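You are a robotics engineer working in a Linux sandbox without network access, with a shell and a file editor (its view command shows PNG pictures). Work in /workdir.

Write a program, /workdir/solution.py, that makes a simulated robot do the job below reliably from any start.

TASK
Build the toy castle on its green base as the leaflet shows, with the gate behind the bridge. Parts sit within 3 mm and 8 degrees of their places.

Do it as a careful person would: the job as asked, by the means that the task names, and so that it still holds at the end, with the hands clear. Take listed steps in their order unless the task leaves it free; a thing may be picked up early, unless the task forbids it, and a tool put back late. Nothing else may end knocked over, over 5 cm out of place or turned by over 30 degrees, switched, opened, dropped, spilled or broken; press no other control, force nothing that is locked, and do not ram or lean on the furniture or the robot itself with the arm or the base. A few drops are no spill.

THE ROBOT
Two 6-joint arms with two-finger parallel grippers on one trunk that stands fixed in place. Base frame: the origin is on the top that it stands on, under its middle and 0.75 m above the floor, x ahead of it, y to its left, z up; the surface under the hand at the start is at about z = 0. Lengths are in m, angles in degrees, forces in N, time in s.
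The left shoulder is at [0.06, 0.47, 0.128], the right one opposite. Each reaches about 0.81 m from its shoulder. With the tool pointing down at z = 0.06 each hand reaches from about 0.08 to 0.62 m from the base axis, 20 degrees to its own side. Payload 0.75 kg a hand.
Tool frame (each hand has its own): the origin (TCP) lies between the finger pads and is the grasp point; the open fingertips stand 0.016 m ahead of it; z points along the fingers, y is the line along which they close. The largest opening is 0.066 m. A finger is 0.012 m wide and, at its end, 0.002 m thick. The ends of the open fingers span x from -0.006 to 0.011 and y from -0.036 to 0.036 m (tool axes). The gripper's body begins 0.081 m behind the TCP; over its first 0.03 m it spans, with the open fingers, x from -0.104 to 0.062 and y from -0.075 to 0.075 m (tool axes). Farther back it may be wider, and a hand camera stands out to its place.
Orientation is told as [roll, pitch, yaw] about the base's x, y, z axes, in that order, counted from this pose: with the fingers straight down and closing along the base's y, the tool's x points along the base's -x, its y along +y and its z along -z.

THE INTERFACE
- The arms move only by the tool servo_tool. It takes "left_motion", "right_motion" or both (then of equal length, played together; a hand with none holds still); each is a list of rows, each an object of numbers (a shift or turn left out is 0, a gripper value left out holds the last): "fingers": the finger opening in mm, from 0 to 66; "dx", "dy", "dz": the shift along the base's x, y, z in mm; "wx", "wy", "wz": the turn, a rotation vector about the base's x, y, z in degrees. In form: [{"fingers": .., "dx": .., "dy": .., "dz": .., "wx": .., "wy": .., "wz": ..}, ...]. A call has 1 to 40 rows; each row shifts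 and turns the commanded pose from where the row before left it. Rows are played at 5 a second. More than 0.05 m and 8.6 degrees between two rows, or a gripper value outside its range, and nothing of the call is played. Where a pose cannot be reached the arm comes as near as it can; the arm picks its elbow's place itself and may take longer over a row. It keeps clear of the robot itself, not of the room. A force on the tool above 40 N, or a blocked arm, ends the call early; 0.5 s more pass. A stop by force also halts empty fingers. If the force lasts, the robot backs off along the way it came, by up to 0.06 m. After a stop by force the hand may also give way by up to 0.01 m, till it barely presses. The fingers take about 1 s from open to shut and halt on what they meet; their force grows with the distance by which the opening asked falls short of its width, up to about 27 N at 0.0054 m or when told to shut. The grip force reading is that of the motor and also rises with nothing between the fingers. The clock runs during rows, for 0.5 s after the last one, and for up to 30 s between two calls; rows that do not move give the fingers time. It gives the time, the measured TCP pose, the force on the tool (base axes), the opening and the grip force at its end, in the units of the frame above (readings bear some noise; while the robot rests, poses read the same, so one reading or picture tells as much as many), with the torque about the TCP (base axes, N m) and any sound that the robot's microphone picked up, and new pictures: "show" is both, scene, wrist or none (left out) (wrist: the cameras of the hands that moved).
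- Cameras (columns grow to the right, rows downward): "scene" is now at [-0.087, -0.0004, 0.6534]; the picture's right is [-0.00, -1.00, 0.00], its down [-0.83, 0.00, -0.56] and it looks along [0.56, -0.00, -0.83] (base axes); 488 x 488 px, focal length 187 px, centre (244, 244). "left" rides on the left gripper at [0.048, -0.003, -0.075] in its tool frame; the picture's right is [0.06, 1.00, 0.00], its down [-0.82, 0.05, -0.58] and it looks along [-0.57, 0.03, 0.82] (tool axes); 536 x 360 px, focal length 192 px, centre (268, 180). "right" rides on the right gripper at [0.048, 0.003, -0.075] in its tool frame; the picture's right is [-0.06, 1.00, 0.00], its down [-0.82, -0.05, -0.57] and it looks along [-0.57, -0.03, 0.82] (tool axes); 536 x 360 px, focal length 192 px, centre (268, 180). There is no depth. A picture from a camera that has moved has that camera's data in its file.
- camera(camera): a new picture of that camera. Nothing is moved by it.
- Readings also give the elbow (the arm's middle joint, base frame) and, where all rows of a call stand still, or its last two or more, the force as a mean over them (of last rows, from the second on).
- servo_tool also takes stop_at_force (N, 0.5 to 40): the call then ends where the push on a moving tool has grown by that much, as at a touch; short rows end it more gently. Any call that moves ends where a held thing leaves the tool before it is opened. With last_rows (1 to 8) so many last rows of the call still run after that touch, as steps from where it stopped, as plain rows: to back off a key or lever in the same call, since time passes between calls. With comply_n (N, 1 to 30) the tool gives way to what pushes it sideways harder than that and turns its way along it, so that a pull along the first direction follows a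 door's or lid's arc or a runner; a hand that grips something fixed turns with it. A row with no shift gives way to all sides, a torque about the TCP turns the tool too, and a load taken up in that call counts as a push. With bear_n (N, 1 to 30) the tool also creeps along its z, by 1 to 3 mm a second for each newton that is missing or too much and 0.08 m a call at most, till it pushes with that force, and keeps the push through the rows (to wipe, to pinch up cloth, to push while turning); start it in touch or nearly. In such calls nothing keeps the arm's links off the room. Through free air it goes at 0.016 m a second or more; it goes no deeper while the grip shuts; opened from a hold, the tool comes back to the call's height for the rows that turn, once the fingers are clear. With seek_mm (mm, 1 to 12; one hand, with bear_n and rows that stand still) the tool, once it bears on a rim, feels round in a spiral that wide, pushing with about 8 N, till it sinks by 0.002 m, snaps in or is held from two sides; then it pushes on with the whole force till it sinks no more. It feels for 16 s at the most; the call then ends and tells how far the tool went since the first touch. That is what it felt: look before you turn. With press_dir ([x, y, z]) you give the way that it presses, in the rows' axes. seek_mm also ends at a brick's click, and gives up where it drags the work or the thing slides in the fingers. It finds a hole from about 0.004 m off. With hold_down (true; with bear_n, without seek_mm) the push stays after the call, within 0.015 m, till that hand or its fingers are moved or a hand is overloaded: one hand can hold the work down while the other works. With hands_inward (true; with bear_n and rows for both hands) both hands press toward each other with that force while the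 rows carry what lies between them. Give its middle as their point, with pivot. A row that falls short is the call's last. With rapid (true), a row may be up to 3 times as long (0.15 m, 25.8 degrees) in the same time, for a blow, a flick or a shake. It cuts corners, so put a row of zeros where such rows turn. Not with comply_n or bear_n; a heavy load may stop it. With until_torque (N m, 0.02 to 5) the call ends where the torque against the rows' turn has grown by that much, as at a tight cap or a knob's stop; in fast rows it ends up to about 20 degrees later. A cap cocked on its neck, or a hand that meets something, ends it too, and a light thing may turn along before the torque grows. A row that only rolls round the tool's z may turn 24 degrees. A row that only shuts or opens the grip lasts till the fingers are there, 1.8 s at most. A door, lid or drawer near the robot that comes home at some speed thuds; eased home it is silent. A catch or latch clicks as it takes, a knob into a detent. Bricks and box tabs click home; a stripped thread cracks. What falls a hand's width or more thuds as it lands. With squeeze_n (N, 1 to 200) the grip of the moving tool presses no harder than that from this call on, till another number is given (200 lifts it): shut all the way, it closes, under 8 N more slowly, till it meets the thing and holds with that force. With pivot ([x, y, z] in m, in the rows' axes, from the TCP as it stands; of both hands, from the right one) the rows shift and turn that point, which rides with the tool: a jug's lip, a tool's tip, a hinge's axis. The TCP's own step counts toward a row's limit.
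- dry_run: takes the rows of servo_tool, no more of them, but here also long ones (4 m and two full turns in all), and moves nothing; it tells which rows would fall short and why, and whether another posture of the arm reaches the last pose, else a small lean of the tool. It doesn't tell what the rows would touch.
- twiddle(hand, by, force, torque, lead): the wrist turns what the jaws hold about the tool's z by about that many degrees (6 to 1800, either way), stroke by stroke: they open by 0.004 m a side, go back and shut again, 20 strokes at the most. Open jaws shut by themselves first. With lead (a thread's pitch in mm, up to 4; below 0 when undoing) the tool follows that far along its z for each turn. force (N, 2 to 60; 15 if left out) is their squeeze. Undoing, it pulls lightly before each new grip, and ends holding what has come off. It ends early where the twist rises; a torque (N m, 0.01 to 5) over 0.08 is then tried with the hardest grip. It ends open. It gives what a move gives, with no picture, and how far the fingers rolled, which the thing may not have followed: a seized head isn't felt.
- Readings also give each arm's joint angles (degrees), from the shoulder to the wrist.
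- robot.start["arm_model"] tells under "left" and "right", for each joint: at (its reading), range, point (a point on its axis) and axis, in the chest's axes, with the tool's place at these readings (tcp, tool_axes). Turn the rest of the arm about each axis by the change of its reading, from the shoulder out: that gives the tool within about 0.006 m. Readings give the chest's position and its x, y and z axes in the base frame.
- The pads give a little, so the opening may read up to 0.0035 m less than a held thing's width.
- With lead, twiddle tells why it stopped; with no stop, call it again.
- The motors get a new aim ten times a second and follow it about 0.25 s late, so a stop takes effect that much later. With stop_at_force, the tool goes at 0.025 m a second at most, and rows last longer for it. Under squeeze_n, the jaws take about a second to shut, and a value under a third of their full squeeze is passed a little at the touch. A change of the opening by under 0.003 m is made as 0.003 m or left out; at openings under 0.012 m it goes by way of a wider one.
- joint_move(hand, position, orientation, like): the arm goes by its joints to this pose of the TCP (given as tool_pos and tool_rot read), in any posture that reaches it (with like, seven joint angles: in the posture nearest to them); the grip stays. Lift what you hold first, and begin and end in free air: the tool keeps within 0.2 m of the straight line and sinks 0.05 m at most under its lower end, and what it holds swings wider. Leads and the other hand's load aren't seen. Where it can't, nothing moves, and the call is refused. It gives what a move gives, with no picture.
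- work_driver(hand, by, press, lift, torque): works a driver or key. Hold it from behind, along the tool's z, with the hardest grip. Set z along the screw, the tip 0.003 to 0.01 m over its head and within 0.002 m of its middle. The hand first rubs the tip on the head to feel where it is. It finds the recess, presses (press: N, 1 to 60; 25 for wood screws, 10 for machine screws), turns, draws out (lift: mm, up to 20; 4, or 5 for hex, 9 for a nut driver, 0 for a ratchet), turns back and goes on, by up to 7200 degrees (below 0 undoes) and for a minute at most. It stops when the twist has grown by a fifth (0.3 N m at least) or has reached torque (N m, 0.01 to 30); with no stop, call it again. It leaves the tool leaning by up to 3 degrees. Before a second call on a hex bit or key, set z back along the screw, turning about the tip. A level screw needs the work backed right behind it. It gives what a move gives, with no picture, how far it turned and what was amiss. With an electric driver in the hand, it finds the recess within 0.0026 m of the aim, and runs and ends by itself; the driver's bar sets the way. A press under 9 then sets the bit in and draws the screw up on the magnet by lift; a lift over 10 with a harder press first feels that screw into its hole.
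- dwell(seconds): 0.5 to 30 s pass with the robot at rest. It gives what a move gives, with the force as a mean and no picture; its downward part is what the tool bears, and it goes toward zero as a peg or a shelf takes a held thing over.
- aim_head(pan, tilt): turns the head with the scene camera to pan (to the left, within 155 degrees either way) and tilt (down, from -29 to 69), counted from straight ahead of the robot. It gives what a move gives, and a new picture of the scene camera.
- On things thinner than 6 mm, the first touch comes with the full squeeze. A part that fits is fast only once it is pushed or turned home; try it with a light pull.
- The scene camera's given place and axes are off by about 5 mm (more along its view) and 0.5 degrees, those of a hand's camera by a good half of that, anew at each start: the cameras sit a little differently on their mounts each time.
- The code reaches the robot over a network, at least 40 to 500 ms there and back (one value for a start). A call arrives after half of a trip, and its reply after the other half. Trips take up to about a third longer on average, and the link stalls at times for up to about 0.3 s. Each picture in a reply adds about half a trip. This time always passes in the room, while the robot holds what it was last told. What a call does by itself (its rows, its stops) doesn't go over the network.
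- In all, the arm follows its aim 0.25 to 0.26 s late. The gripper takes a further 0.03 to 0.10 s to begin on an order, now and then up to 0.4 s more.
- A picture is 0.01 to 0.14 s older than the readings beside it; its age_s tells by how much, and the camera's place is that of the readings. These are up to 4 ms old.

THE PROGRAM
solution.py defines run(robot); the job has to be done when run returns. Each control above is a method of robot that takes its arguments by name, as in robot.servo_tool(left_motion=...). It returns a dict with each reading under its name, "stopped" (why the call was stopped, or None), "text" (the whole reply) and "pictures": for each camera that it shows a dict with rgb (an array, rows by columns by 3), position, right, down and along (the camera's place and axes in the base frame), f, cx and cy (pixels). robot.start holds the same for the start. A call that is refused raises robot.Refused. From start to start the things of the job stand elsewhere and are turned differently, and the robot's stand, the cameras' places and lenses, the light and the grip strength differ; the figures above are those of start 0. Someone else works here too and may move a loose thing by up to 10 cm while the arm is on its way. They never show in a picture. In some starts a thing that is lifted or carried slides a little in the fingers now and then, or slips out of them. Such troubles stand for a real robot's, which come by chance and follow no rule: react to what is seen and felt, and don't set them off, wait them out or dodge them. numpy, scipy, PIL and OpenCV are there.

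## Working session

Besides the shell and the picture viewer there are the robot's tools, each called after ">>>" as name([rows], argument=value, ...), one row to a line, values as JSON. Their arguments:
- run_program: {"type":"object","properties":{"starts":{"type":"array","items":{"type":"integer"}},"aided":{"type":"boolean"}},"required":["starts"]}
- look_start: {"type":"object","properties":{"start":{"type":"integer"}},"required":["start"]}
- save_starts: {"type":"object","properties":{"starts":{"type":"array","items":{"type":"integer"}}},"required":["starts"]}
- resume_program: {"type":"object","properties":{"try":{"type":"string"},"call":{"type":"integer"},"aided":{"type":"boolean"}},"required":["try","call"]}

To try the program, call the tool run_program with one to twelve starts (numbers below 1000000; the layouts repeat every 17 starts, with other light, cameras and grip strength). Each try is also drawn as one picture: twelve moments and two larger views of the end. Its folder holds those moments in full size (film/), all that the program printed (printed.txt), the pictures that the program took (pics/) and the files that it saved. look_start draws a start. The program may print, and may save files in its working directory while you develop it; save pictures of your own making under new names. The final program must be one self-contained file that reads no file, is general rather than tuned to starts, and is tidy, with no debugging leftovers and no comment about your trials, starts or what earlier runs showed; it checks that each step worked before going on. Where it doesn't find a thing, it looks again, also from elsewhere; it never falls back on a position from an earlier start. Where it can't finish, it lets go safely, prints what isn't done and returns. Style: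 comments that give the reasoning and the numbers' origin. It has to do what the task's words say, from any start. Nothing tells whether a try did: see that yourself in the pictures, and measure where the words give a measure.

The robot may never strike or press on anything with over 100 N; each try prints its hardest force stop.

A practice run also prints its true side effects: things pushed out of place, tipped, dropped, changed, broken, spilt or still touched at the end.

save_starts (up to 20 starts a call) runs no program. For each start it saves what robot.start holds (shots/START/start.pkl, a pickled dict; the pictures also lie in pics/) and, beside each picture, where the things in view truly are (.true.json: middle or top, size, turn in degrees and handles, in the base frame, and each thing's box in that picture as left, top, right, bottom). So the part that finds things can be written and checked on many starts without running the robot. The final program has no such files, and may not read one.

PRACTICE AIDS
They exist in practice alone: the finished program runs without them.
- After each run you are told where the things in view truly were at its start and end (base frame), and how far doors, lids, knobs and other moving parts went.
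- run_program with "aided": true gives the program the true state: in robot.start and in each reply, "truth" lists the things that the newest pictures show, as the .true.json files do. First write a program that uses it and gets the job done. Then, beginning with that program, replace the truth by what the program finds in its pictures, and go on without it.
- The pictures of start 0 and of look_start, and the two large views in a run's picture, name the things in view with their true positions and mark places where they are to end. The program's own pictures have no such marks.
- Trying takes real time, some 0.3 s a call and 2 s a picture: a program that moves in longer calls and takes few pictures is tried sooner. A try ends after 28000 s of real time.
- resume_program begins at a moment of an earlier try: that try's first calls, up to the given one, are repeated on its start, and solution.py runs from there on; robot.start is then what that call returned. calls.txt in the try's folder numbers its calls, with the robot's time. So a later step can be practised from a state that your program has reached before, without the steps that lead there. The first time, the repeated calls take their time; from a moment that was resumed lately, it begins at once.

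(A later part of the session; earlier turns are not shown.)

View /workdir/tmp/a.png

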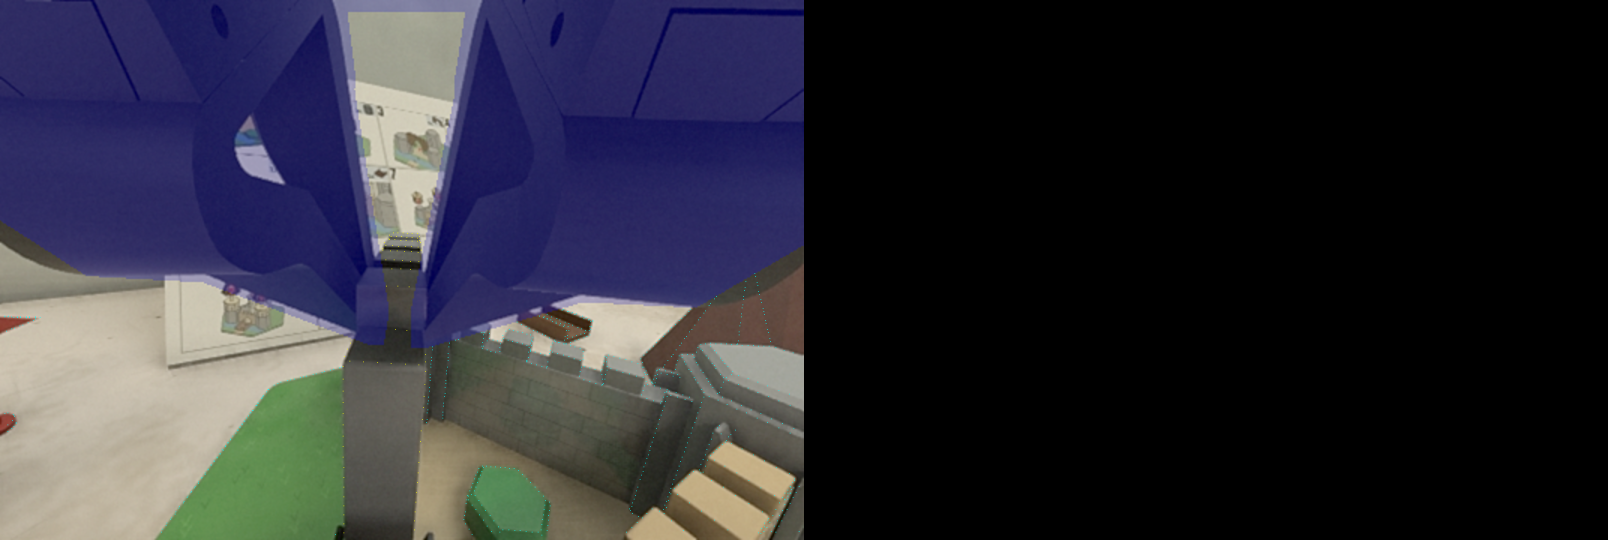

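```bash
cd /workdir && wc -l src/* && cat build.py && cat src/h_job.py
```

```text
   212 src/a_geom.py
   154 src/b_shapes.py
   324 src/c_vision.py
   232 src/d_search.py
   258 src/e_arm.py
   212 src/f_scene.py
   289 src/g_plan.py
   468 src/h_job.py
   103 src/z_dev.py
  2252 total
"""build.py [final]: concatenate src/*.py into solution.py"""
import glob,re,sys
final='final' in sys.argv
out=[]
for f in sorted(glob.glob('/workdir/src/*.py')):
    if final and f.endswith('_dev.py'): continue
    for l in open(f).read().rstrip('\n').split('\n'):
        if re.match(r'from [a-z]_\w+ import \*\s+#DEV',l): continue
        if final and l.endswith('#DEV'): continue
        out.append(l)
    out+=['','']
s=re.sub(r'\n{4,}','\n\n\n','\n'.join(out)).rstrip('\n')+'\n'
open('/workdir/solution.py' if len(sys.argv)<3 else sys.argv[2],'w').write(s)
compile(s,'solution.py','exec'); print(len(s.split('\n')),'lines')
from g_plan import *  #DEV


# ---------------------------------------------------------------------------------------------
# The job.
# ---------------------------------------------------------------------------------------------

class Place:
    """Where a part belongs, in the base's frame, and the heights over that at which it has to find
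    a peg or a slot. `on` are the places that hold it."""

    def __init__(self, kind, T, entries, on=()):
        self.kind, self.T, self.entries, self.on = kind, T, entries, on
        self.part = None


def leaflet_steps():
    """The leaflet's steps 2 to 9. Within a step, what is farthest from the hand goes in first."""
    def storey(kind, height, entry, under):
        return {a: Place(kind, pose(polar(STUD_CIRCLE, a, height), yaw=a + 180), [entry], under and [under[a]])
                for a in (0, 240, 120)}

    def wall(kind, a, b):
        return Place(kind, pose((towers[a].T[:3, 3] + towers[b].T[:3, 3]) / 2, yaw=(a + b) / 2 + 90),
                     [TOWER_SHOULDER, 55.3], [towers[a], towers[b]])

    towers = storey("tower", PLATE, 12.1, ())
    turrets = storey("turret", PLATE + TOWER_SHOULDER, 8.2, towers)
    roofs = storey("roof", PLATE + TOWER_SHOULDER + TURRET_CAP, 24, turrets)
    keep = Place("keep", pose((0, 0, PLATE)), [14.2])
    return [*towers.values(), wall("gate", 120, 240), wall("battlement", 240, 0), wall("battlement", 0, 120), keep,
            Place("bridge", pose((np.mean(PINS), 0, PLATE)), [10]), *turrets.values(),
            Place("flag", pose((0, 0, PLATE + KEEP_CAP), yaw=-90), [12.1], [keep]), roofs[120], roofs[0], roofs[240]]


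# Views of the table for the left hand, mirrored for the right: x, y, heading and pitch. They are
# high enough to pass over any part, and turn the wrist enough to tell its joints' zeros apart.
VIEWPOINTS = [(300, 110, -60, 10), (220, 120, 5, 0), (400, 230, -10, 0), (260, 290, 40, -10),
              (140, 220, -20, -10), (330, 400, -100, -5), (290, 250, -140, 5)]

# N: many times a part's weight, and far from harming it. A roof is a wedge between the fingers,
# which a harder squeeze only drives out.
SQUEEZE = {**dict.fromkeys(KIT, 20.0), "roof": 9.0}
TRIES, PATIENCE, STEPS = 10, 10, 150


def hand_pose(arm, x, y, z, heading=0, pitch=0):
    return pose((x, arm.sign * y, z), turn(0, 0, arm.sign * heading) @ turn(0, -pitch, 0) @ DOWN)


class Job:
    def __init__(self, robot):
        self.scene, self.places = Scene(robot), leaflet_steps()
        self.planner = Planner(self.scene)
        self.arms = self.scene.arms
        self.chance = np.random.default_rng(0)
        self.mishaps, self.unloading = (Trouble, robot.Refused), None

    # Getting about

    def make_way(self, arm):
        self.park(self.arms[arm is self.arms[0]])

    def travel(self, arm, goal):
        self.make_way(arm)
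        self.cross(arm, goal)

    def cross(self, arm, goal):
        """Rise into the open and go over to the goal, or to where it is open above the goal."""
        obstacles = self.scene.obstacles(arm) + self.scene.halos(arm)
        start = in_the_open(arm, arm.T, obstacles)
        if start[2, 3] > arm.T[2, 3]:
            arm.glide(start, 12)
        arm.follow(route(arm, in_the_open(arm, goal, obstacles), obstacles))

    def park(self, arm):
        home = hand_pose(arm, 250, 420, 270)
        if norm(offset(arm.T, home)) > 40:
            self.cross(arm, home)
            arm.anchor()

    # Looking

    def viewpoints(self):
        return [(arm, hand_pose(arm, x, y, 235, heading, pitch)) for arm in self.arms for x, y, heading, pitch in VIEWPOINTS]

    def viewpoints_round(self, point, away=125):
        """Up to four poses from which a hand's camera sees this point between the fingers."""
        found = []
        for arm in sorted(self.arms, key=lambda arm: norm(arm.shoulder - point)):
            for swing in (0, 60, -60):
                heading = yaw_of((point - arm.shoulder)[:, None]) + swing
                R = turn(0, 0, heading) @ turn(0, -15, 0) @ DOWN
                T = pose(point + polar(-away, heading, max(120, 200 - point[2])), R)
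                if arm.spare(arm.joints_for(T)) > 4:
                    found.append((arm, T))
        return found[:4]

    def tour(self, viewpoints, touched=None):
        """Look from each of these poses that can be reached."""
        for arm, T in viewpoints:
            try:
                self.travel(arm, T)
            except Trouble as trouble:
                print(f"A viewpoint is left out: {trouble}.")
                arm.anchor()
            else:
                if arm.opening < WIDEST - 4:
                    arm.set_fingers(WIDEST)
                yield arm, *self.scene.look(arm, touched)

    def survey(self):
        """Both hands go over their halves of the table. That also teaches them their flaws."""
        self.scene.find_base()
        for arm, view, _ in self.tour(self.viewpoints()):
            self.scene.find(arm, view, lying=False)

    def sweep(self, viewpoints):
        """Search the view from each of these poses, till nothing is missing; returns the views. One
        picture leaves a fallen part's distance and turn in doubt, so a find is seen from more sides."""
        scene, views = self.scene, []
        for arm, view, _ in self.tour(viewpoints):
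            views.append(view)
            for part in scene.find(arm, view, lying=True):
                more = [view for _, view, _ in self.tour(self.viewpoints_round(part.middle())[:3], {part: spread(LYING)})]
                scene.parts = [other for other in scene.parts if other is not part]
                scene.study(part.kind, [view, *more], part.middle(), 35, [part.T])
            if not scene.missing():
                break
        return views

    def hunt(self):
        """Look for what is missing: round where it last was, down into the castle, then all over."""
        scene, castle = self.scene, self.scene.base.T[:3, 3]
        for centre, away in [*((part.middle() * [1, 1, 0], 125) for part in scene.lost[-3:]), (castle, 30)]:
            views = self.sweep(self.viewpoints_round(centre + self.chance.normal(0, (10, 10, 0)), away))
            for kind in scene.missing() if views else ():
                scene.study(kind, views, centre, 150)
            if not scene.missing():
                break
        else:
            far = [(arm, nudge(self.chance.normal(0, (20, 20, 5, 0, 0, 12)), T[:3, 3]) @ T) for arm, T in self.viewpoints()]
            centre = scene.lost[0].middle() if scene.lost else castle
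            self.sweep(sorted(far, key=lambda viewpoint: norm(viewpoint[1][:2, 3] - centre[:2])))
        if scene.missing():
            raise Trouble(f"not to be found: {', '.join(scene.missing())}")
        scene.lost = []
        for place, part in itertools.product(self.places, scene.parts):
            if not (place.part or part.parent) and self.sits_well(place, part):  # it has fallen into place
                part.T, part.parent, place.part = settled(part.kind, part.T, place.T[2, 3]), scene.base, part
                trace("  ADOPT", part.kind)  #DEV

    # Places

    def built(self):
        return [place.part for place in self.places if place.part]

    def reopen(self, part):
        """Count a part as loose again."""
        for place in self.places:
            if place.part is part:
                place.part = part.parent = None

    def sits_well(self, place, part):
        """Whether the part is within the task's 3 mm and 8 degrees, less the doubt in the pictures."""
        errors = [offset(self.scene.base.T @ place.T @ twin, part.T) for twin in twins(place.kind)]
        if place.part: trace("  sits", place.kind, min(errors, key=lambda error: norm(error[3:])), versus(part), versus(self.scene.base))  #DEV
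        return part.kind == place.kind and norm(errors[0][:3]) < 2.7 and min(norm(error[3:]) for error in errors) < 6.5

    def confirm(self, place, arm):
        """See that a part sits in its place, from here or else from other sides. If it does not, it
        is a loose part again. One that is hidden from all sides is left as it is."""
        scene, part, shown = self.scene, place.part, None
        touched = {part: spread((1.5, 1.5, 0.05, 0.05, 0.05, 3))}
        first = arm, *scene.look(arm, touched)
        for _, view, qualities in itertools.chain([first], self.tour(self.viewpoints_round(part.middle()), touched)):
            if qualities.get(part, 0) > 0.55 and self.sits_well(place, part):
                return True
            shown = view if part in qualities else shown
        if shown:
            self.reopen(part)
            if not pin_down(shown, part, [part], scene.standing(), spread((3, 3, 5, 5, 5, 5)), least=0.65):
                scene.forget(part)
        return not shown

    def inspect(self):
        """Look at the castle from both sides, and more closely at what does not show well, from the
        top down. What bears a part that sits well must sit well, too."""
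        scene, best, views, wrong = self.scene, collections.Counter(), [], []
        viewpoints, arm = self.viewpoints_round(carry(scene.base.T, 50 * UP)), self.arms[0]
        for arm, view, qualities in self.tour(dict(reversed(viewpoints)).items()):
            best |= qualities
            views.append(view)
        for place in reversed(self.places):
            if place.part and not any(other.part and place in other.on for other in self.places):
                if place.kind == "tower":  # its slots may have been hidden from the hand that took it
                    face(place.part, views, scene.standing(), scene.doubt(place.part))
                if not (best[place.part] > 0.55 and self.sits_well(place, place.part) or self.confirm(place, arm)):
                    wrong.append(place.kind)
        if wrong:
            raise Trouble(f"out of place: {', '.join(wrong)}")

    def seat(self, place):
        """The pose to aim at. Pegs and slots have about 1 mm of play, so it follows the parts that
        hold it, as far as it must. Towers use theirs to make room for the walls."""
        T = self.scene.base.T @ place.T
        under = [holder.part.T if holder.part else self.seat(holder) for holder in place.on]
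        if place.kind == "tower":
            return T @ pose((-0.8, 0, 0))
        if len(under) == 2:
            slots = [min((carry(tower, polar(29, a)) for a in (-30, 30)), key=lambda p: norm(p - T[:3, 3])) for tower in under]
            along = (slots[0] - slots[1]) * np.sign((slots[0] - slots[1]) @ T[:3, 0])
            return pose([*((slots[0] + slots[1]) / 2)[:2], T[2, 3]], yaw=np.degrees(np.arctan2(along[1], along[0])))
        if under:
            aside = (under[0][:3, 3] - T[:3, 3]) * [1, 1, 0]
            twist = offset(T, under[0])[5] / 2 if place.kind == "turret" else 0
            return shifted(T, aside - unit(aside) * min(norm(aside), 0.5)) @ pose(yaw=twist)
        return T

    # Handling

    def take(self, move):
        """Come up to the part with a look at each stage, shut the fingers on it and lift it."""
        scene, arm, part, grip = self.scene, move.arm, move.part, move.grip
        expected = part.T
        self.travel(arm, backed(part.T @ grip.T, grip.back))
        arm.set_fingers(grip.opening)
        if arm.miss(backed(part.T @ grip.T, grip.back)) > 15:
            scene.look(arm)
        for distance in (grip.back, 0):
            others = [body for body in scene.standing() if body is not part]
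            if scene.missing() or norm(offset(expected, part.T)) > 12 or clearance(arm.parts(part.T @ grip.T, arm.opening), others) < 1.5:
                raise Trouble(f"things are not where they were, near the {part.kind}")
            arm.glide(backed(part.T @ grip.T, distance), 15)
            view, qualities = scene.look(arm)
            if part in scene.parts and (qualities.get(part, 0) < 0.45 or is_standing(part) and tint_of(part, view, others) < 0.25):
                scene.forget(part)
            trace("  tint", tint_of(part, view, others))  #DEV
        if part not in scene.parts:
            raise Trouble(f"the {part.kind} is not between the fingers")
        arm.settle(part.T @ grip.T, 1.2)
        trace(" grasp error", offset(arm.T, part.T @ grip.T), versus(part))  #DEV
        arm.set_fingers(0, squeeze_n=SQUEEZE[part.kind])
        trace(" closed", arm.opening, grip.width, arm.squeeze)  #DEV
        if not -4.5 < arm.opening - grip.width < 4.5:
            arm.set_fingers(grip.opening)
            arm.glide(backed(arm.T, grip.back), 15)
            raise Trouble(f"the fingers have not shut on the {part.kind} as they should")
        # The pads have centred and squared it; along them it is where it was seen.
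        off = offset(np.eye(4), inverse(arm.T) @ part.T @ grip.T) * [1, 0, 1, 0, 1, part.kind == "flag"]
        part.T, part.parent = arm.T @ as_pose(off) @ inverse(grip.T), arm
        arm.held = part
        arm.glide(shifted(arm.T, 30 * UP), 10)

    def put(self, arm, seat, entries):
        """Lower the held part to the pose that seat() gives, and let go of it there. The arm is soft:
        where the part lands on a rim, it stays behind its command and presses with only 2 to 4 N."""
        part, scene, hover = arm.held, self.scene, entries[0] + 4

        def above(height):
            return shifted(seat(), height * UP + aside) @ inverse(part.T) @ arm.T

        def look():
            qualities = scene.look(arm, {scene.base: spread((1.5, 1.5, 0.02, 0.02, 0.02, 0.7))} if attempt else None)[1]
            if qualities.get(part, 0) < 0.42:
                raise Trouble(f"the {part.kind} is not in the fingers as it was")
            if entries[0] and qualities.get(scene.base, 1) < 0.42:
                raise Trouble("the base is not where it was")

        def reaches(height):
            arm.glide(above(height), 4, free=False)
            trace(" down to", height, "left", offset(arm.T, above(height)))  #DEV
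            return arm.T[2, 3] - above(height)[2, 3] < slack

        def is_at(height):
            look()
            error = offset(shifted(seat(), height * UP), part.T)
            trace(" is at", height, error)  #DEV
            return error[2] < slack and norm(error[3:5]) < slack

        # A part that has found its peg or slot sinks by 8 mm or more; on the table nothing can catch.
        attempt, aside, slack = 0, np.zeros(3), 3.5 if entries[0] else 7
        self.travel(arm, above(hover + 15))
        look()
        for attempt in range(TRIES):
            # The pictures may be off by a few tenths of a mm, so later tries scatter a little.
            aside = self.chance.normal(0, 0.08 * attempt, 3) * [1, 1, 0]
            others = [body for body in scene.standing() if body is not part]
            if min(clearance(arm.parts(above(height), arm.opening + WIDER - 2), others) for height in (0, hover / 2)) < 0.5:
                raise Trouble(f"the {part.kind} has slid too far in the fingers")
            arm.glide(above(hover), 10)
            for _ in range(3):
                look()
                trace(" hover error", offset(part.T, shifted(seat(), hover * UP)))  #DEV
                near = arm.miss(above(hover)) < 3
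                arm.settle(above(hover), 0.9, carry(inverse(arm.T), part.T[:3, 3]))
                if near:
                    break
            trace(" entry error", offset(part.T, shifted(seat(), hover * UP)))  #DEV
            stages = [entry - 7 for entry in entries if entry > 20]
            if all(map(reaches, stages)) and (len(stages) < 2 or is_at(stages[-1])) and reaches(0) and is_at(0):
                break
            arm.glide(above(hover + 8), 10, free=False)
        else:
            raise Trouble(f"the {part.kind} does not go in")
        self.let_go(arm, Body(seat(), part.shape).lowest())

    def let_go(self, arm, floor=0.0):
        """Open the fingers, so that the part sinks the last bit to this height, and draw them back."""
        part, grip = arm.held, grip_of(arm)
        arm.set_fingers(grip.opening)
        part.T, part.parent, arm.held = settled(part.kind, part.T, floor), None, None
        arm.glide(backed(arm.T, grip.back), 15)

    def set_down(self, arm, T):
        part = arm.held
        self.put(arm, lambda: T, [0])
        self.scene.look(arm, {part: 4 * self.scene.doubt(part)})

    def feel_down(self, arm):
        """For a part that cannot be made out in the fingers, or has no good place to go: lower the
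        hand, over a free spot if it can be, until it stays behind its command, and let go."""
        part, scene = arm.held, self.scene
        with contextlib.suppress(*self.mishaps):
            spot = next(stands[0].T for stands in self.planner.free_stands(part, [np.eye(4)], scene.base) if stands)
            self.travel(arm, pose([*spot[:2, 3], 130], arm.T[:3, :3]))
        goal = arm.T
        with contextlib.suppress(*self.mishaps):
            while arm.T[2, 3] - goal[2, 3] < 5 and clearance(arm.parts(goal, WIDEST), scene.obstacles(arm)) > 8:
                goal = shifted(goal, -5 * UP)
                arm.glide(goal, 5, free=False)
        scene.forget(part)
        self.let_go(arm)

    def choose(self, place):
        """The next move toward filling this place, and whether it ends there. Like parts are
        shared out among the places that are left so that all of them come easiest."""
        scene, planner = self.scene, self.planner
        for part in sorted(scene.parts, key=lambda part: -part.middle()[2]):
            if not part.parent and (not is_standing(part) or part.gap(scene.base) < 10):  # it has fallen
                start = Stand(scene, part, part.T)
                move = planner.detour(start)
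                return move.cost > 30 and planner.make_room(start, self.built()) or move, False
        places = [other for other in self.places if other.kind == place.kind and not other.part]
        starts = [Stand(scene, part, part.T) for part in scene.parts if part.kind == place.kind and not part.parent]
        ends = [[Stand(scene, starts[0].part, self.seat(other) @ twin, other.entries[0] + 20)
                 for twin in twins(place.kind)] for other in places]
        moves = [[planner.move(start, stands) for stands in ends] for start in starts]
        costs = [[min(move.cost, 15) for move in row] for row in moves]
        shares = itertools.permutations(range(len(starts)))
        first = min(shares, key=lambda share: sum(costs[n][m] for m, n in enumerate(share[:len(places)])))[0]
        if costs[first][0] < 15:
            return moves[first][0], True
        return planner.make_room(starts[first], []) or planner.detour(starts[first], ends[0]), False

    def is_allowed(self, move):
        """Ask the robot about both ends of a move before a part is touched."""
        self.make_way(move.arm)
        move.arm.set_fingers(move.grip.opening)
        return all(move.arm.can_reach([shifted(T, 30 * UP), shifted(T, -2 * UP), backed(T, move.grip.back)])
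                   for T in (move.part.T @ move.grip.T, move.goal @ move.grip.T))

    def fill(self, place):
        """One move toward filling this place."""
        for _ in range(TRIES):
            move, direct = self.choose(place)
            if move.cost == np.inf or self.is_allowed(move):
                break
            trace("  barred", move.arm.side, move.cost)  #DEV
            self.planner.tried[move.part, move.arm, move.grip] += 10
        if move.cost == np.inf:
            raise Trouble(f"no way is found to take a {place.kind}")
        arm, part = move.arm, move.part
        trace("MOVE", part.kind, f"lean {lean_of(part.T):.0f}>{lean_of(move.goal):.0f}", "start pitch", np.degrees(np.arcsin(-(part.T @ move.grip.T)[2, :2])), "w", move.grip.width, arm.side, "direct" if direct else "detour", f"cost {move.cost:.1f}", "from", part.T[:3, 3], "to", move.goal[:3, 3], "pitch", np.degrees(np.arcsin(-(move.goal @ move.grip.T)[2, :2])), "grip cost", move.grip.cost)  #DEV
        twin = inverse(self.seat(place)) @ move.goal
        self.planner.tried[part, arm, move.grip] += 1
        self.reopen(part)
        self.take(move)
        if direct:
            self.put(arm, lambda: self.seat(place) @ twin, place.entries)
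            part.parent, place.part = self.scene.base, part
            if not self.confirm(place, arm):
                raise Trouble(f"the {part.kind} has not stayed in its place")
        else:
            self.scene.look(arm)
            self.set_down(arm, move.goal)

    # The whole

    def unload(self, arm):
        """Set down what this hand holds, or note that it has slipped out."""
        scene, part = self.scene, arm.held
        arm.set_fingers(0)
        if arm.opening < 1:
            scene.forget(part)
            arm.held = None
        elif scene.look(arm)[1].get(part, 0) < 0.5:
            self.feel_down(arm)
        elif norm(offset(part.T, settled(part.kind, part.T))) < 5:  # it has slid back onto the table
            self.let_go(arm)
        elif self.unloading is part or (T := self.planner.resting_place(arm)) is None:
            self.feel_down(arm)
        else:
            self.unloading = part  # should this fail, it is not tried twice
            self.set_down(arm, T)
        self.unloading = None

    def free_hands(self):
        """Leave nothing in the hands, and take them aside."""
        for arm in self.arms:
            arm.anchor()
            if arm.held:
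                self.unload(arm)
        for arm in sorted(self.arms, key=lambda arm: abs(arm.T[1, 3])):
            self.park(arm)

    def step(self, shaken):
        """Do the next thing that is to be done. Returns whether there was any."""
        scene = self.scene
        if shaken:
            self.free_hands()
            if scene.base:
                scene.follow_base()
            else:
                self.survey()
        if scene.missing():
            self.hunt()
        if shaken and self.built():
            self.inspect()
        DEV["snapshot"](self)  #DEV
        if place := next((place for place in self.places if not place.part), None):
            self.fill(place)
        else:
            self.inspect()
            self.free_hands()
        return bool(place)

    def give_up(self):
        """Leave nothing in the hands. If there is no better way, a part goes down where it is."""
        with contextlib.suppress(*self.mishaps):
            self.free_hands()
        for arm in self.arms:
            with contextlib.suppress(*self.mishaps):
                if arm.held:
                    self.feel_down(arm)
                    self.park(arm)
        print("Not done:", ", ".join(place.kind for place in self.places if not place.part) or "the last check")

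    def build(self, shaken=True):
        troubles = collections.Counter()  # by the number of parts that are in place
        for _ in range(STEPS):
            try:
                if not self.step(shaken):
                    print("The castle is built.")
                    return
                shaken = False
            except self.mishaps as trouble:
                print(f"Trouble: {trouble}.")
                trace("TROUBLE", trouble)  #DEV
                shaken = True
                troubles[len(self.built())] += 1
                if max(troubles.values()) > PATIENCE:
                    break
        self.give_up()


def run(robot):
    Job(robot).build()
```

```bash
cd /workdir && cat src/f_scene.py
```

```text
from e_arm import *  #DEV


# ---------------------------------------------------------------------------------------------
# The scene: what stands where. Every picture corrects it, and the arm that took it.
# ---------------------------------------------------------------------------------------------

KIT = {"roof": 3, "tower": 3, "turret": 3, "gate": 1, "battlement": 2, "keep": 1, "bridge": 1, "flag": 1}
NEARBY = cells((30, 580), (-522.5, 523))   # where the parts are laid out
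AFAR = cells((-25, 800), (-687.5, 688))    # as far as a hand gets, for what has rolled away


def spread(doubt, T=np.eye(4)):
    """Covariance in base axes of six deviations along the axes of T."""
    R = block_diag(T[:3, :3], T[:3, :3])
    return R @ np.diag(np.square(doubt)) @ R.T


def pin_down(view, mover, bodies, others, doubt, least=0.47, leaps=()):
    """Fit one pose that may be far off. Unless the present one leads to a good fit, start again from
    the likeliest of many others within its doubt, also after each of the motions `leaps`. Returns
    the quality of the best; if that is under `least`, all stays as it was and the answer is 0."""
    start = {body: body.T for body in {mover, view, *bodies, *others} if mover in body.line()}

    def restore(poses, motion=np.eye(4)):
        for body, T in poses.items():
            body.T = motion @ T

    def attempt(motion):
        restore(start, motion)
        fit = Fit([view], bodies, {mover: doubt}, others)
        seen, evidence = sum(map(fit.seen, bodies)), sum(map(fit.evidence, bodies))
        return evidence, 0.45 + evidence / max(seen, 1), {body: body.T for body in start}

    tries = [attempt(np.eye(4))]
    for leap in [np.eye(4), *leaps] if tries[0][1] < 0.6 else ():
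        restore(start, leap)
        steps = np.random.default_rng(0).multivariate_normal(np.zeros(6), 2 * doubt, 4000)
        motions = likely_steps(view, bodies, [*bodies, *others], steps, mover.middle())
        tries += [attempt((inverse(motion) if view in start else motion) @ leap) for motion in motions]
    _, quality, poses = max(tries, key=lambda t: t[0])
    restore(poses if quality >= least else start)
    return quality * (quality >= least)


@functools.cache
def halo(kind):
    """Where a loose part may be once someone has moved it by up to 100 mm."""
    height = SHAPES[kind].corners[:, 2].max() - 6
    return Shape([cylinder((-250, 270), (height, 270))], spacing=20.0)


class Scene:
    def __init__(self, robot):
        self.robot = robot
        self.arms = [Arm(robot, side) for side in ("left", "right")]
        self.base = self.leaflet = None
        self.parts, self.lost = [], []

    def missing(self):
        counts = {kind: count - sum(part.kind == kind for part in self.parts) for kind, count in KIT.items()}
        return {kind: count for kind, count in counts.items() if count}

    def forget(self, part):
        trace("  FORGET", part.kind, part.T[:3, 3])  #DEV
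        self.parts.remove(part)
        self.lost.append(part)
        part.parent = None

    def standing(self):
        """All that is there, but for the arms and what they hold."""
        bodies = [Body(pose(), CAMERA_POST), *map(Arm.foot, self.arms), self.leaflet, self.base, *self.parts]
        return [body for body in bodies if body and body.parent not in self.arms]

    def obstacles(self, arm):
        """All that this arm must keep clear of."""
        other = self.arms[arm is self.arms[0]]
        return self.standing() + other.parts(other.T, other.opening)

    def halos(self, arm):
        """An empty hand passes high over wherever a loose part may be by now. One that has slipped
        out over the base may have stayed that high."""
        loose = self.lost + [part for part in self.parts if not part.parent and not arm.held]
        lifts = [part.lowest() * (norm(part.middle()[:2] - self.base.T[:2, 3]) < 130) for part in loose]
        return [Body(pose([*part.middle()[:2], lift]), halo(part.kind)) for part, lift in zip(loose, lifts)]

    def doubt(self, thing):
        """How far a thing may be from where it was last seen, when nothing has touched it."""
        if thing is self.base:
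            return spread((1, 1, 0.02, 0.02, 0.02, 0.4))
        if thing.parent is self.base:
            return spread((0.4, 0.4, 0.05, 0.05, 0.05, 1))
        spin = spread((0, 0, 0, 0, 0, thing.kind == "flag"), thing.T)  # it is round
        if thing.parent:  # flat pads leave it free to slide along them and to turn between them
            return spread((1, 0.4, 1, 0.5, 1.5, 0.6), thing.parent.T) + 3 ** 2 * spin
        return spread((1.5, 1.5, 0.02, 0.02, 0.02, 2) if is_resting(thing) else (1.5, 1.5, 1, 2, 2, 2)) + 8 ** 2 * spin

    def look(self, arm, touched=None):
        """Take a picture with this hand and correct all that it shows. `touched` gives wider doubts
        for things that may have moved. Returns the view, and for each thing that shows well enough
        the quality of its fit."""
        view, touched = arm.view(), touched or {}
        others = self.obstacles(arm)
        near = [thing for thing in [self.base, *self.parts] if thing is not arm.held
                and norm(thing.middle() - view.T[:3, 3]) < 480 and view.share(thing) > 0]
        if arm.held:
            if pin_down(view, arm.held, [arm.held], (), 9 * self.doubt(arm.held)) < 0.6:
                # It may have sunk between the pads, or swung round their ends.
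                slips = [(15, 0), (30, 0), (50, 0), *((0, swing) for swing in (-75, -50, -25, 25, 50, 75))]
                leaps = [nudge(np.r_[-sunk * UP, swing * arm.T[:3, 1]], carry(arm.T, TIP)) for sunk, swing in slips]
                pin_down(view, arm.held, [arm.held], (), spread((5, 1.5, 5, 8, 9, 5), arm.T), 0.6, leaps)
            others.append(arm.held)
        steady = [thing for thing in near if thing not in touched] or near
        if steady:
            pin_down(view, arm, steady, others, arm.pose_doubt() + spread((1.5, 1.5, 0.5, 0.1, 0.1, 0.3)))
        for thing in near:
            if thing in touched:
                pin_down(view, thing, [thing], others, touched[thing])
        things, qualities = near + [arm.held] * bool(arm.held), {}
        # What does not fit must not pull the rest along: go again without it.
        start = {body: body.T for body in (arm, view, self.base, *self.parts)}
        while things:
            fit = Fit([view], things, {arm: arm.pose_doubt(), **{t: self.doubt(t) for t in things}}, others, (4, 2.5, 2))
            qualities.update({thing: fit.quality(thing) for thing in things if fit.shows(thing)})
            fitting = [thing for thing in things if qualities.get(thing, 1) > 0.42]
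            trace(" look", arm.side, "moved", offset(arm.truly(arm.q), arm.T), " ".join(f"{t.kind[:4]}{'*' * (t is arm.held)}:{fit.quality(t):.2f}/{fit.seen(t):.0f}{versus(t) if t is arm.held or t is self.base or t in touched else ''}" for t in things if fit.shows(t)))  #DEV
            if fitting == things:
                arm.learn(fit.doubt(arm))
                break
            things = fitting
            for body, T in start.items():
                body.T = T
        for thing in near:
            if thing in self.parts and thing.kind in FACINGS and not thing.parent and thing in things:
                if np.ptp(np.sort(thing.votes)[-2:]) < 120:
                    face(thing, [view], others, self.doubt(thing))
            if qualities.get(thing, 1) < 0.5 and not thing.parent:
                qualities[thing] = self.recheck(thing, qualities[thing], view, others)
        return view, qualities

    def recheck(self, thing, before, view, others):
        """A loose thing is not seen well at its pose: look round that, and forget it if it is gone."""
        wide = (5, 5, 0.02, 0.02, 0.02, 3 if thing is self.base else 8) if is_resting(thing) else (3, 3, 3, 5, 5, 5)
        start = thing.T  #DEV
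        quality = pin_down(view, thing, [thing], others, spread(wide), least=max(0.55, before + 0.15))
        trace("  recheck", thing.kind, start[:3, 3], f"{before:.2f} -> {quality:.2f} tint {tint_of(thing, view, others):.2f}", offset(start, thing.T))  #DEV
        if not quality and before < 0.33 and thing is not self.base:
            self.forget(thing)
        return quality or before

    def find(self, arm, view, lying):
        """Look through a picture for the parts that are missing, and return those that it shows."""
        where = [cell for cell in (AFAR if lying else NEARBY) if norm(cell - view.T[:3, 3]) < 450]
        if lying:
            where += list(carry(self.base.T, cells((-82.5, 83), (-82.5, 83), PLATE)))
        others, known, found = self.obstacles(arm), len(self.parts), []
        for kind, count in self.missing().items():
            found += search(kind, count, view, where, upright(kind), others)
            if lying:
                found += search(kind, count, view, where, toppled(kind), others, LYING)
        for _, thing in sorted(found, key=lambda pair: -pair[0]):
            if thing.kind in self.missing() and not any(map(thing.overlaps, self.obstacles(arm))):
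                trace("  found", thing.kind, thing.T[:3, 3], round(yaw_of(thing.T)), "lean", round(lean_of(thing.T)), round(_), versus(thing))  #DEV
                self.parts.append(thing)
        return self.parts[known:]

    def study(self, kind, views, centre, reach, guesses=()):
        """Look for a missing part in several pictures at once, however it lies."""
        others, found = self.standing(), []
        for T in [*guesses, *rummage(kind, views, centre, reach, others)]:
            thing = Thing(kind, T)
            face(thing, views, others, (6, 6, 6, 10, 10, 10), (6, 4, 2.5, 2))
            thing, fit = levelled(thing, views, others)
            tint = max(tint_of(thing, view, others) for view in views)
            trace("   study", kind, f"q {fit.quality(thing):.2f} ev {fit.evidence(thing):.0f} tint {tint:.2f} at", thing.middle(), "up", thing.T[2, :3], "low", round(thing.lowest(), 1), is_resting(thing), any(map(thing.overlaps, others)), level=2)  #DEV
            if fit.quality(thing) > 0.55 and fit.shows(thing) and tint > 0.5 and not any(map(thing.overlaps, others)):
                found.append((fit.evidence(thing), thing))
        if found:
            self.parts.append(max(found, key=lambda pair: pair[0])[1])
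            trace("  STUDY", kind, reach, [round(e) for e, _ in found], "at", self.parts[-1].middle(), "up", self.parts[-1].T[2, :3], "low", round(self.parts[-1].lowest(), 1))  #DEV
        if not found: trace("  STUDY", kind, reach, "nothing")  #DEV

    def head_views(self):
        """A picture from the head, and for as long as more are asked for, others with it turned."""
        for aim in (None, (15, 48), (-15, 64), (0, 56)):
            reply = self.robot.aim_head(pan=aim[0], tilt=aim[1]) if aim else self.robot.camera(camera="scene")
            view = View(reply["pictures"]["scene"], camera_pose(reply["pictures"]["scene"]))
            view.hidden |= view.cover([body for arm in self.arms for body in arm.parts(arm.T, arm.opening)], 0)
            yield view

    def find_base(self):
        """Find the base, and the leaflet that the arms must keep clear of."""
        for view in self.head_views():
            found = search("base", 1, view, cells((140, 530), (-192.5, 193)), upright("base"), ())
            self.base = found[0][1] if found else self.base
            found = search("leaflet", 1, view, cells((415, 640), (-220, 220)), upright("leaflet"), [self.base] * bool(self.base))
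            self.leaflet = found[0][1] if found else self.leaflet
            if self.base and self.leaflet:
                break
        if not self.base:
            raise Trouble("the base is not to be seen")
        trace("base", self.base.T[:3, 3], yaw_of(self.base.T), "leaflet", self.leaflet and self.leaflet.T[:3, 3])  #DEV

    def follow_base(self):
        """Find the base again with all that is built on it, which someone may have moved."""
        castle = [thing for thing in [self.base, *self.parts] if self.base in thing.line()]
        for view, reach in zip(self.head_views(), (40, 60, 60, 80)):
            for doubt in (3, 3, 0.02, 0.02, 0.02, 1), (reach, reach, 0.02, 0.02, 0.02, 8):
                if pin_down(view, self.base, castle, (), spread(doubt), least=0.55):
                    trace("base", self.base.T[:3, 3], yaw_of(self.base.T), versus(self.base))  #DEV
                    return
        raise Trouble("the base is not to be seen")
```

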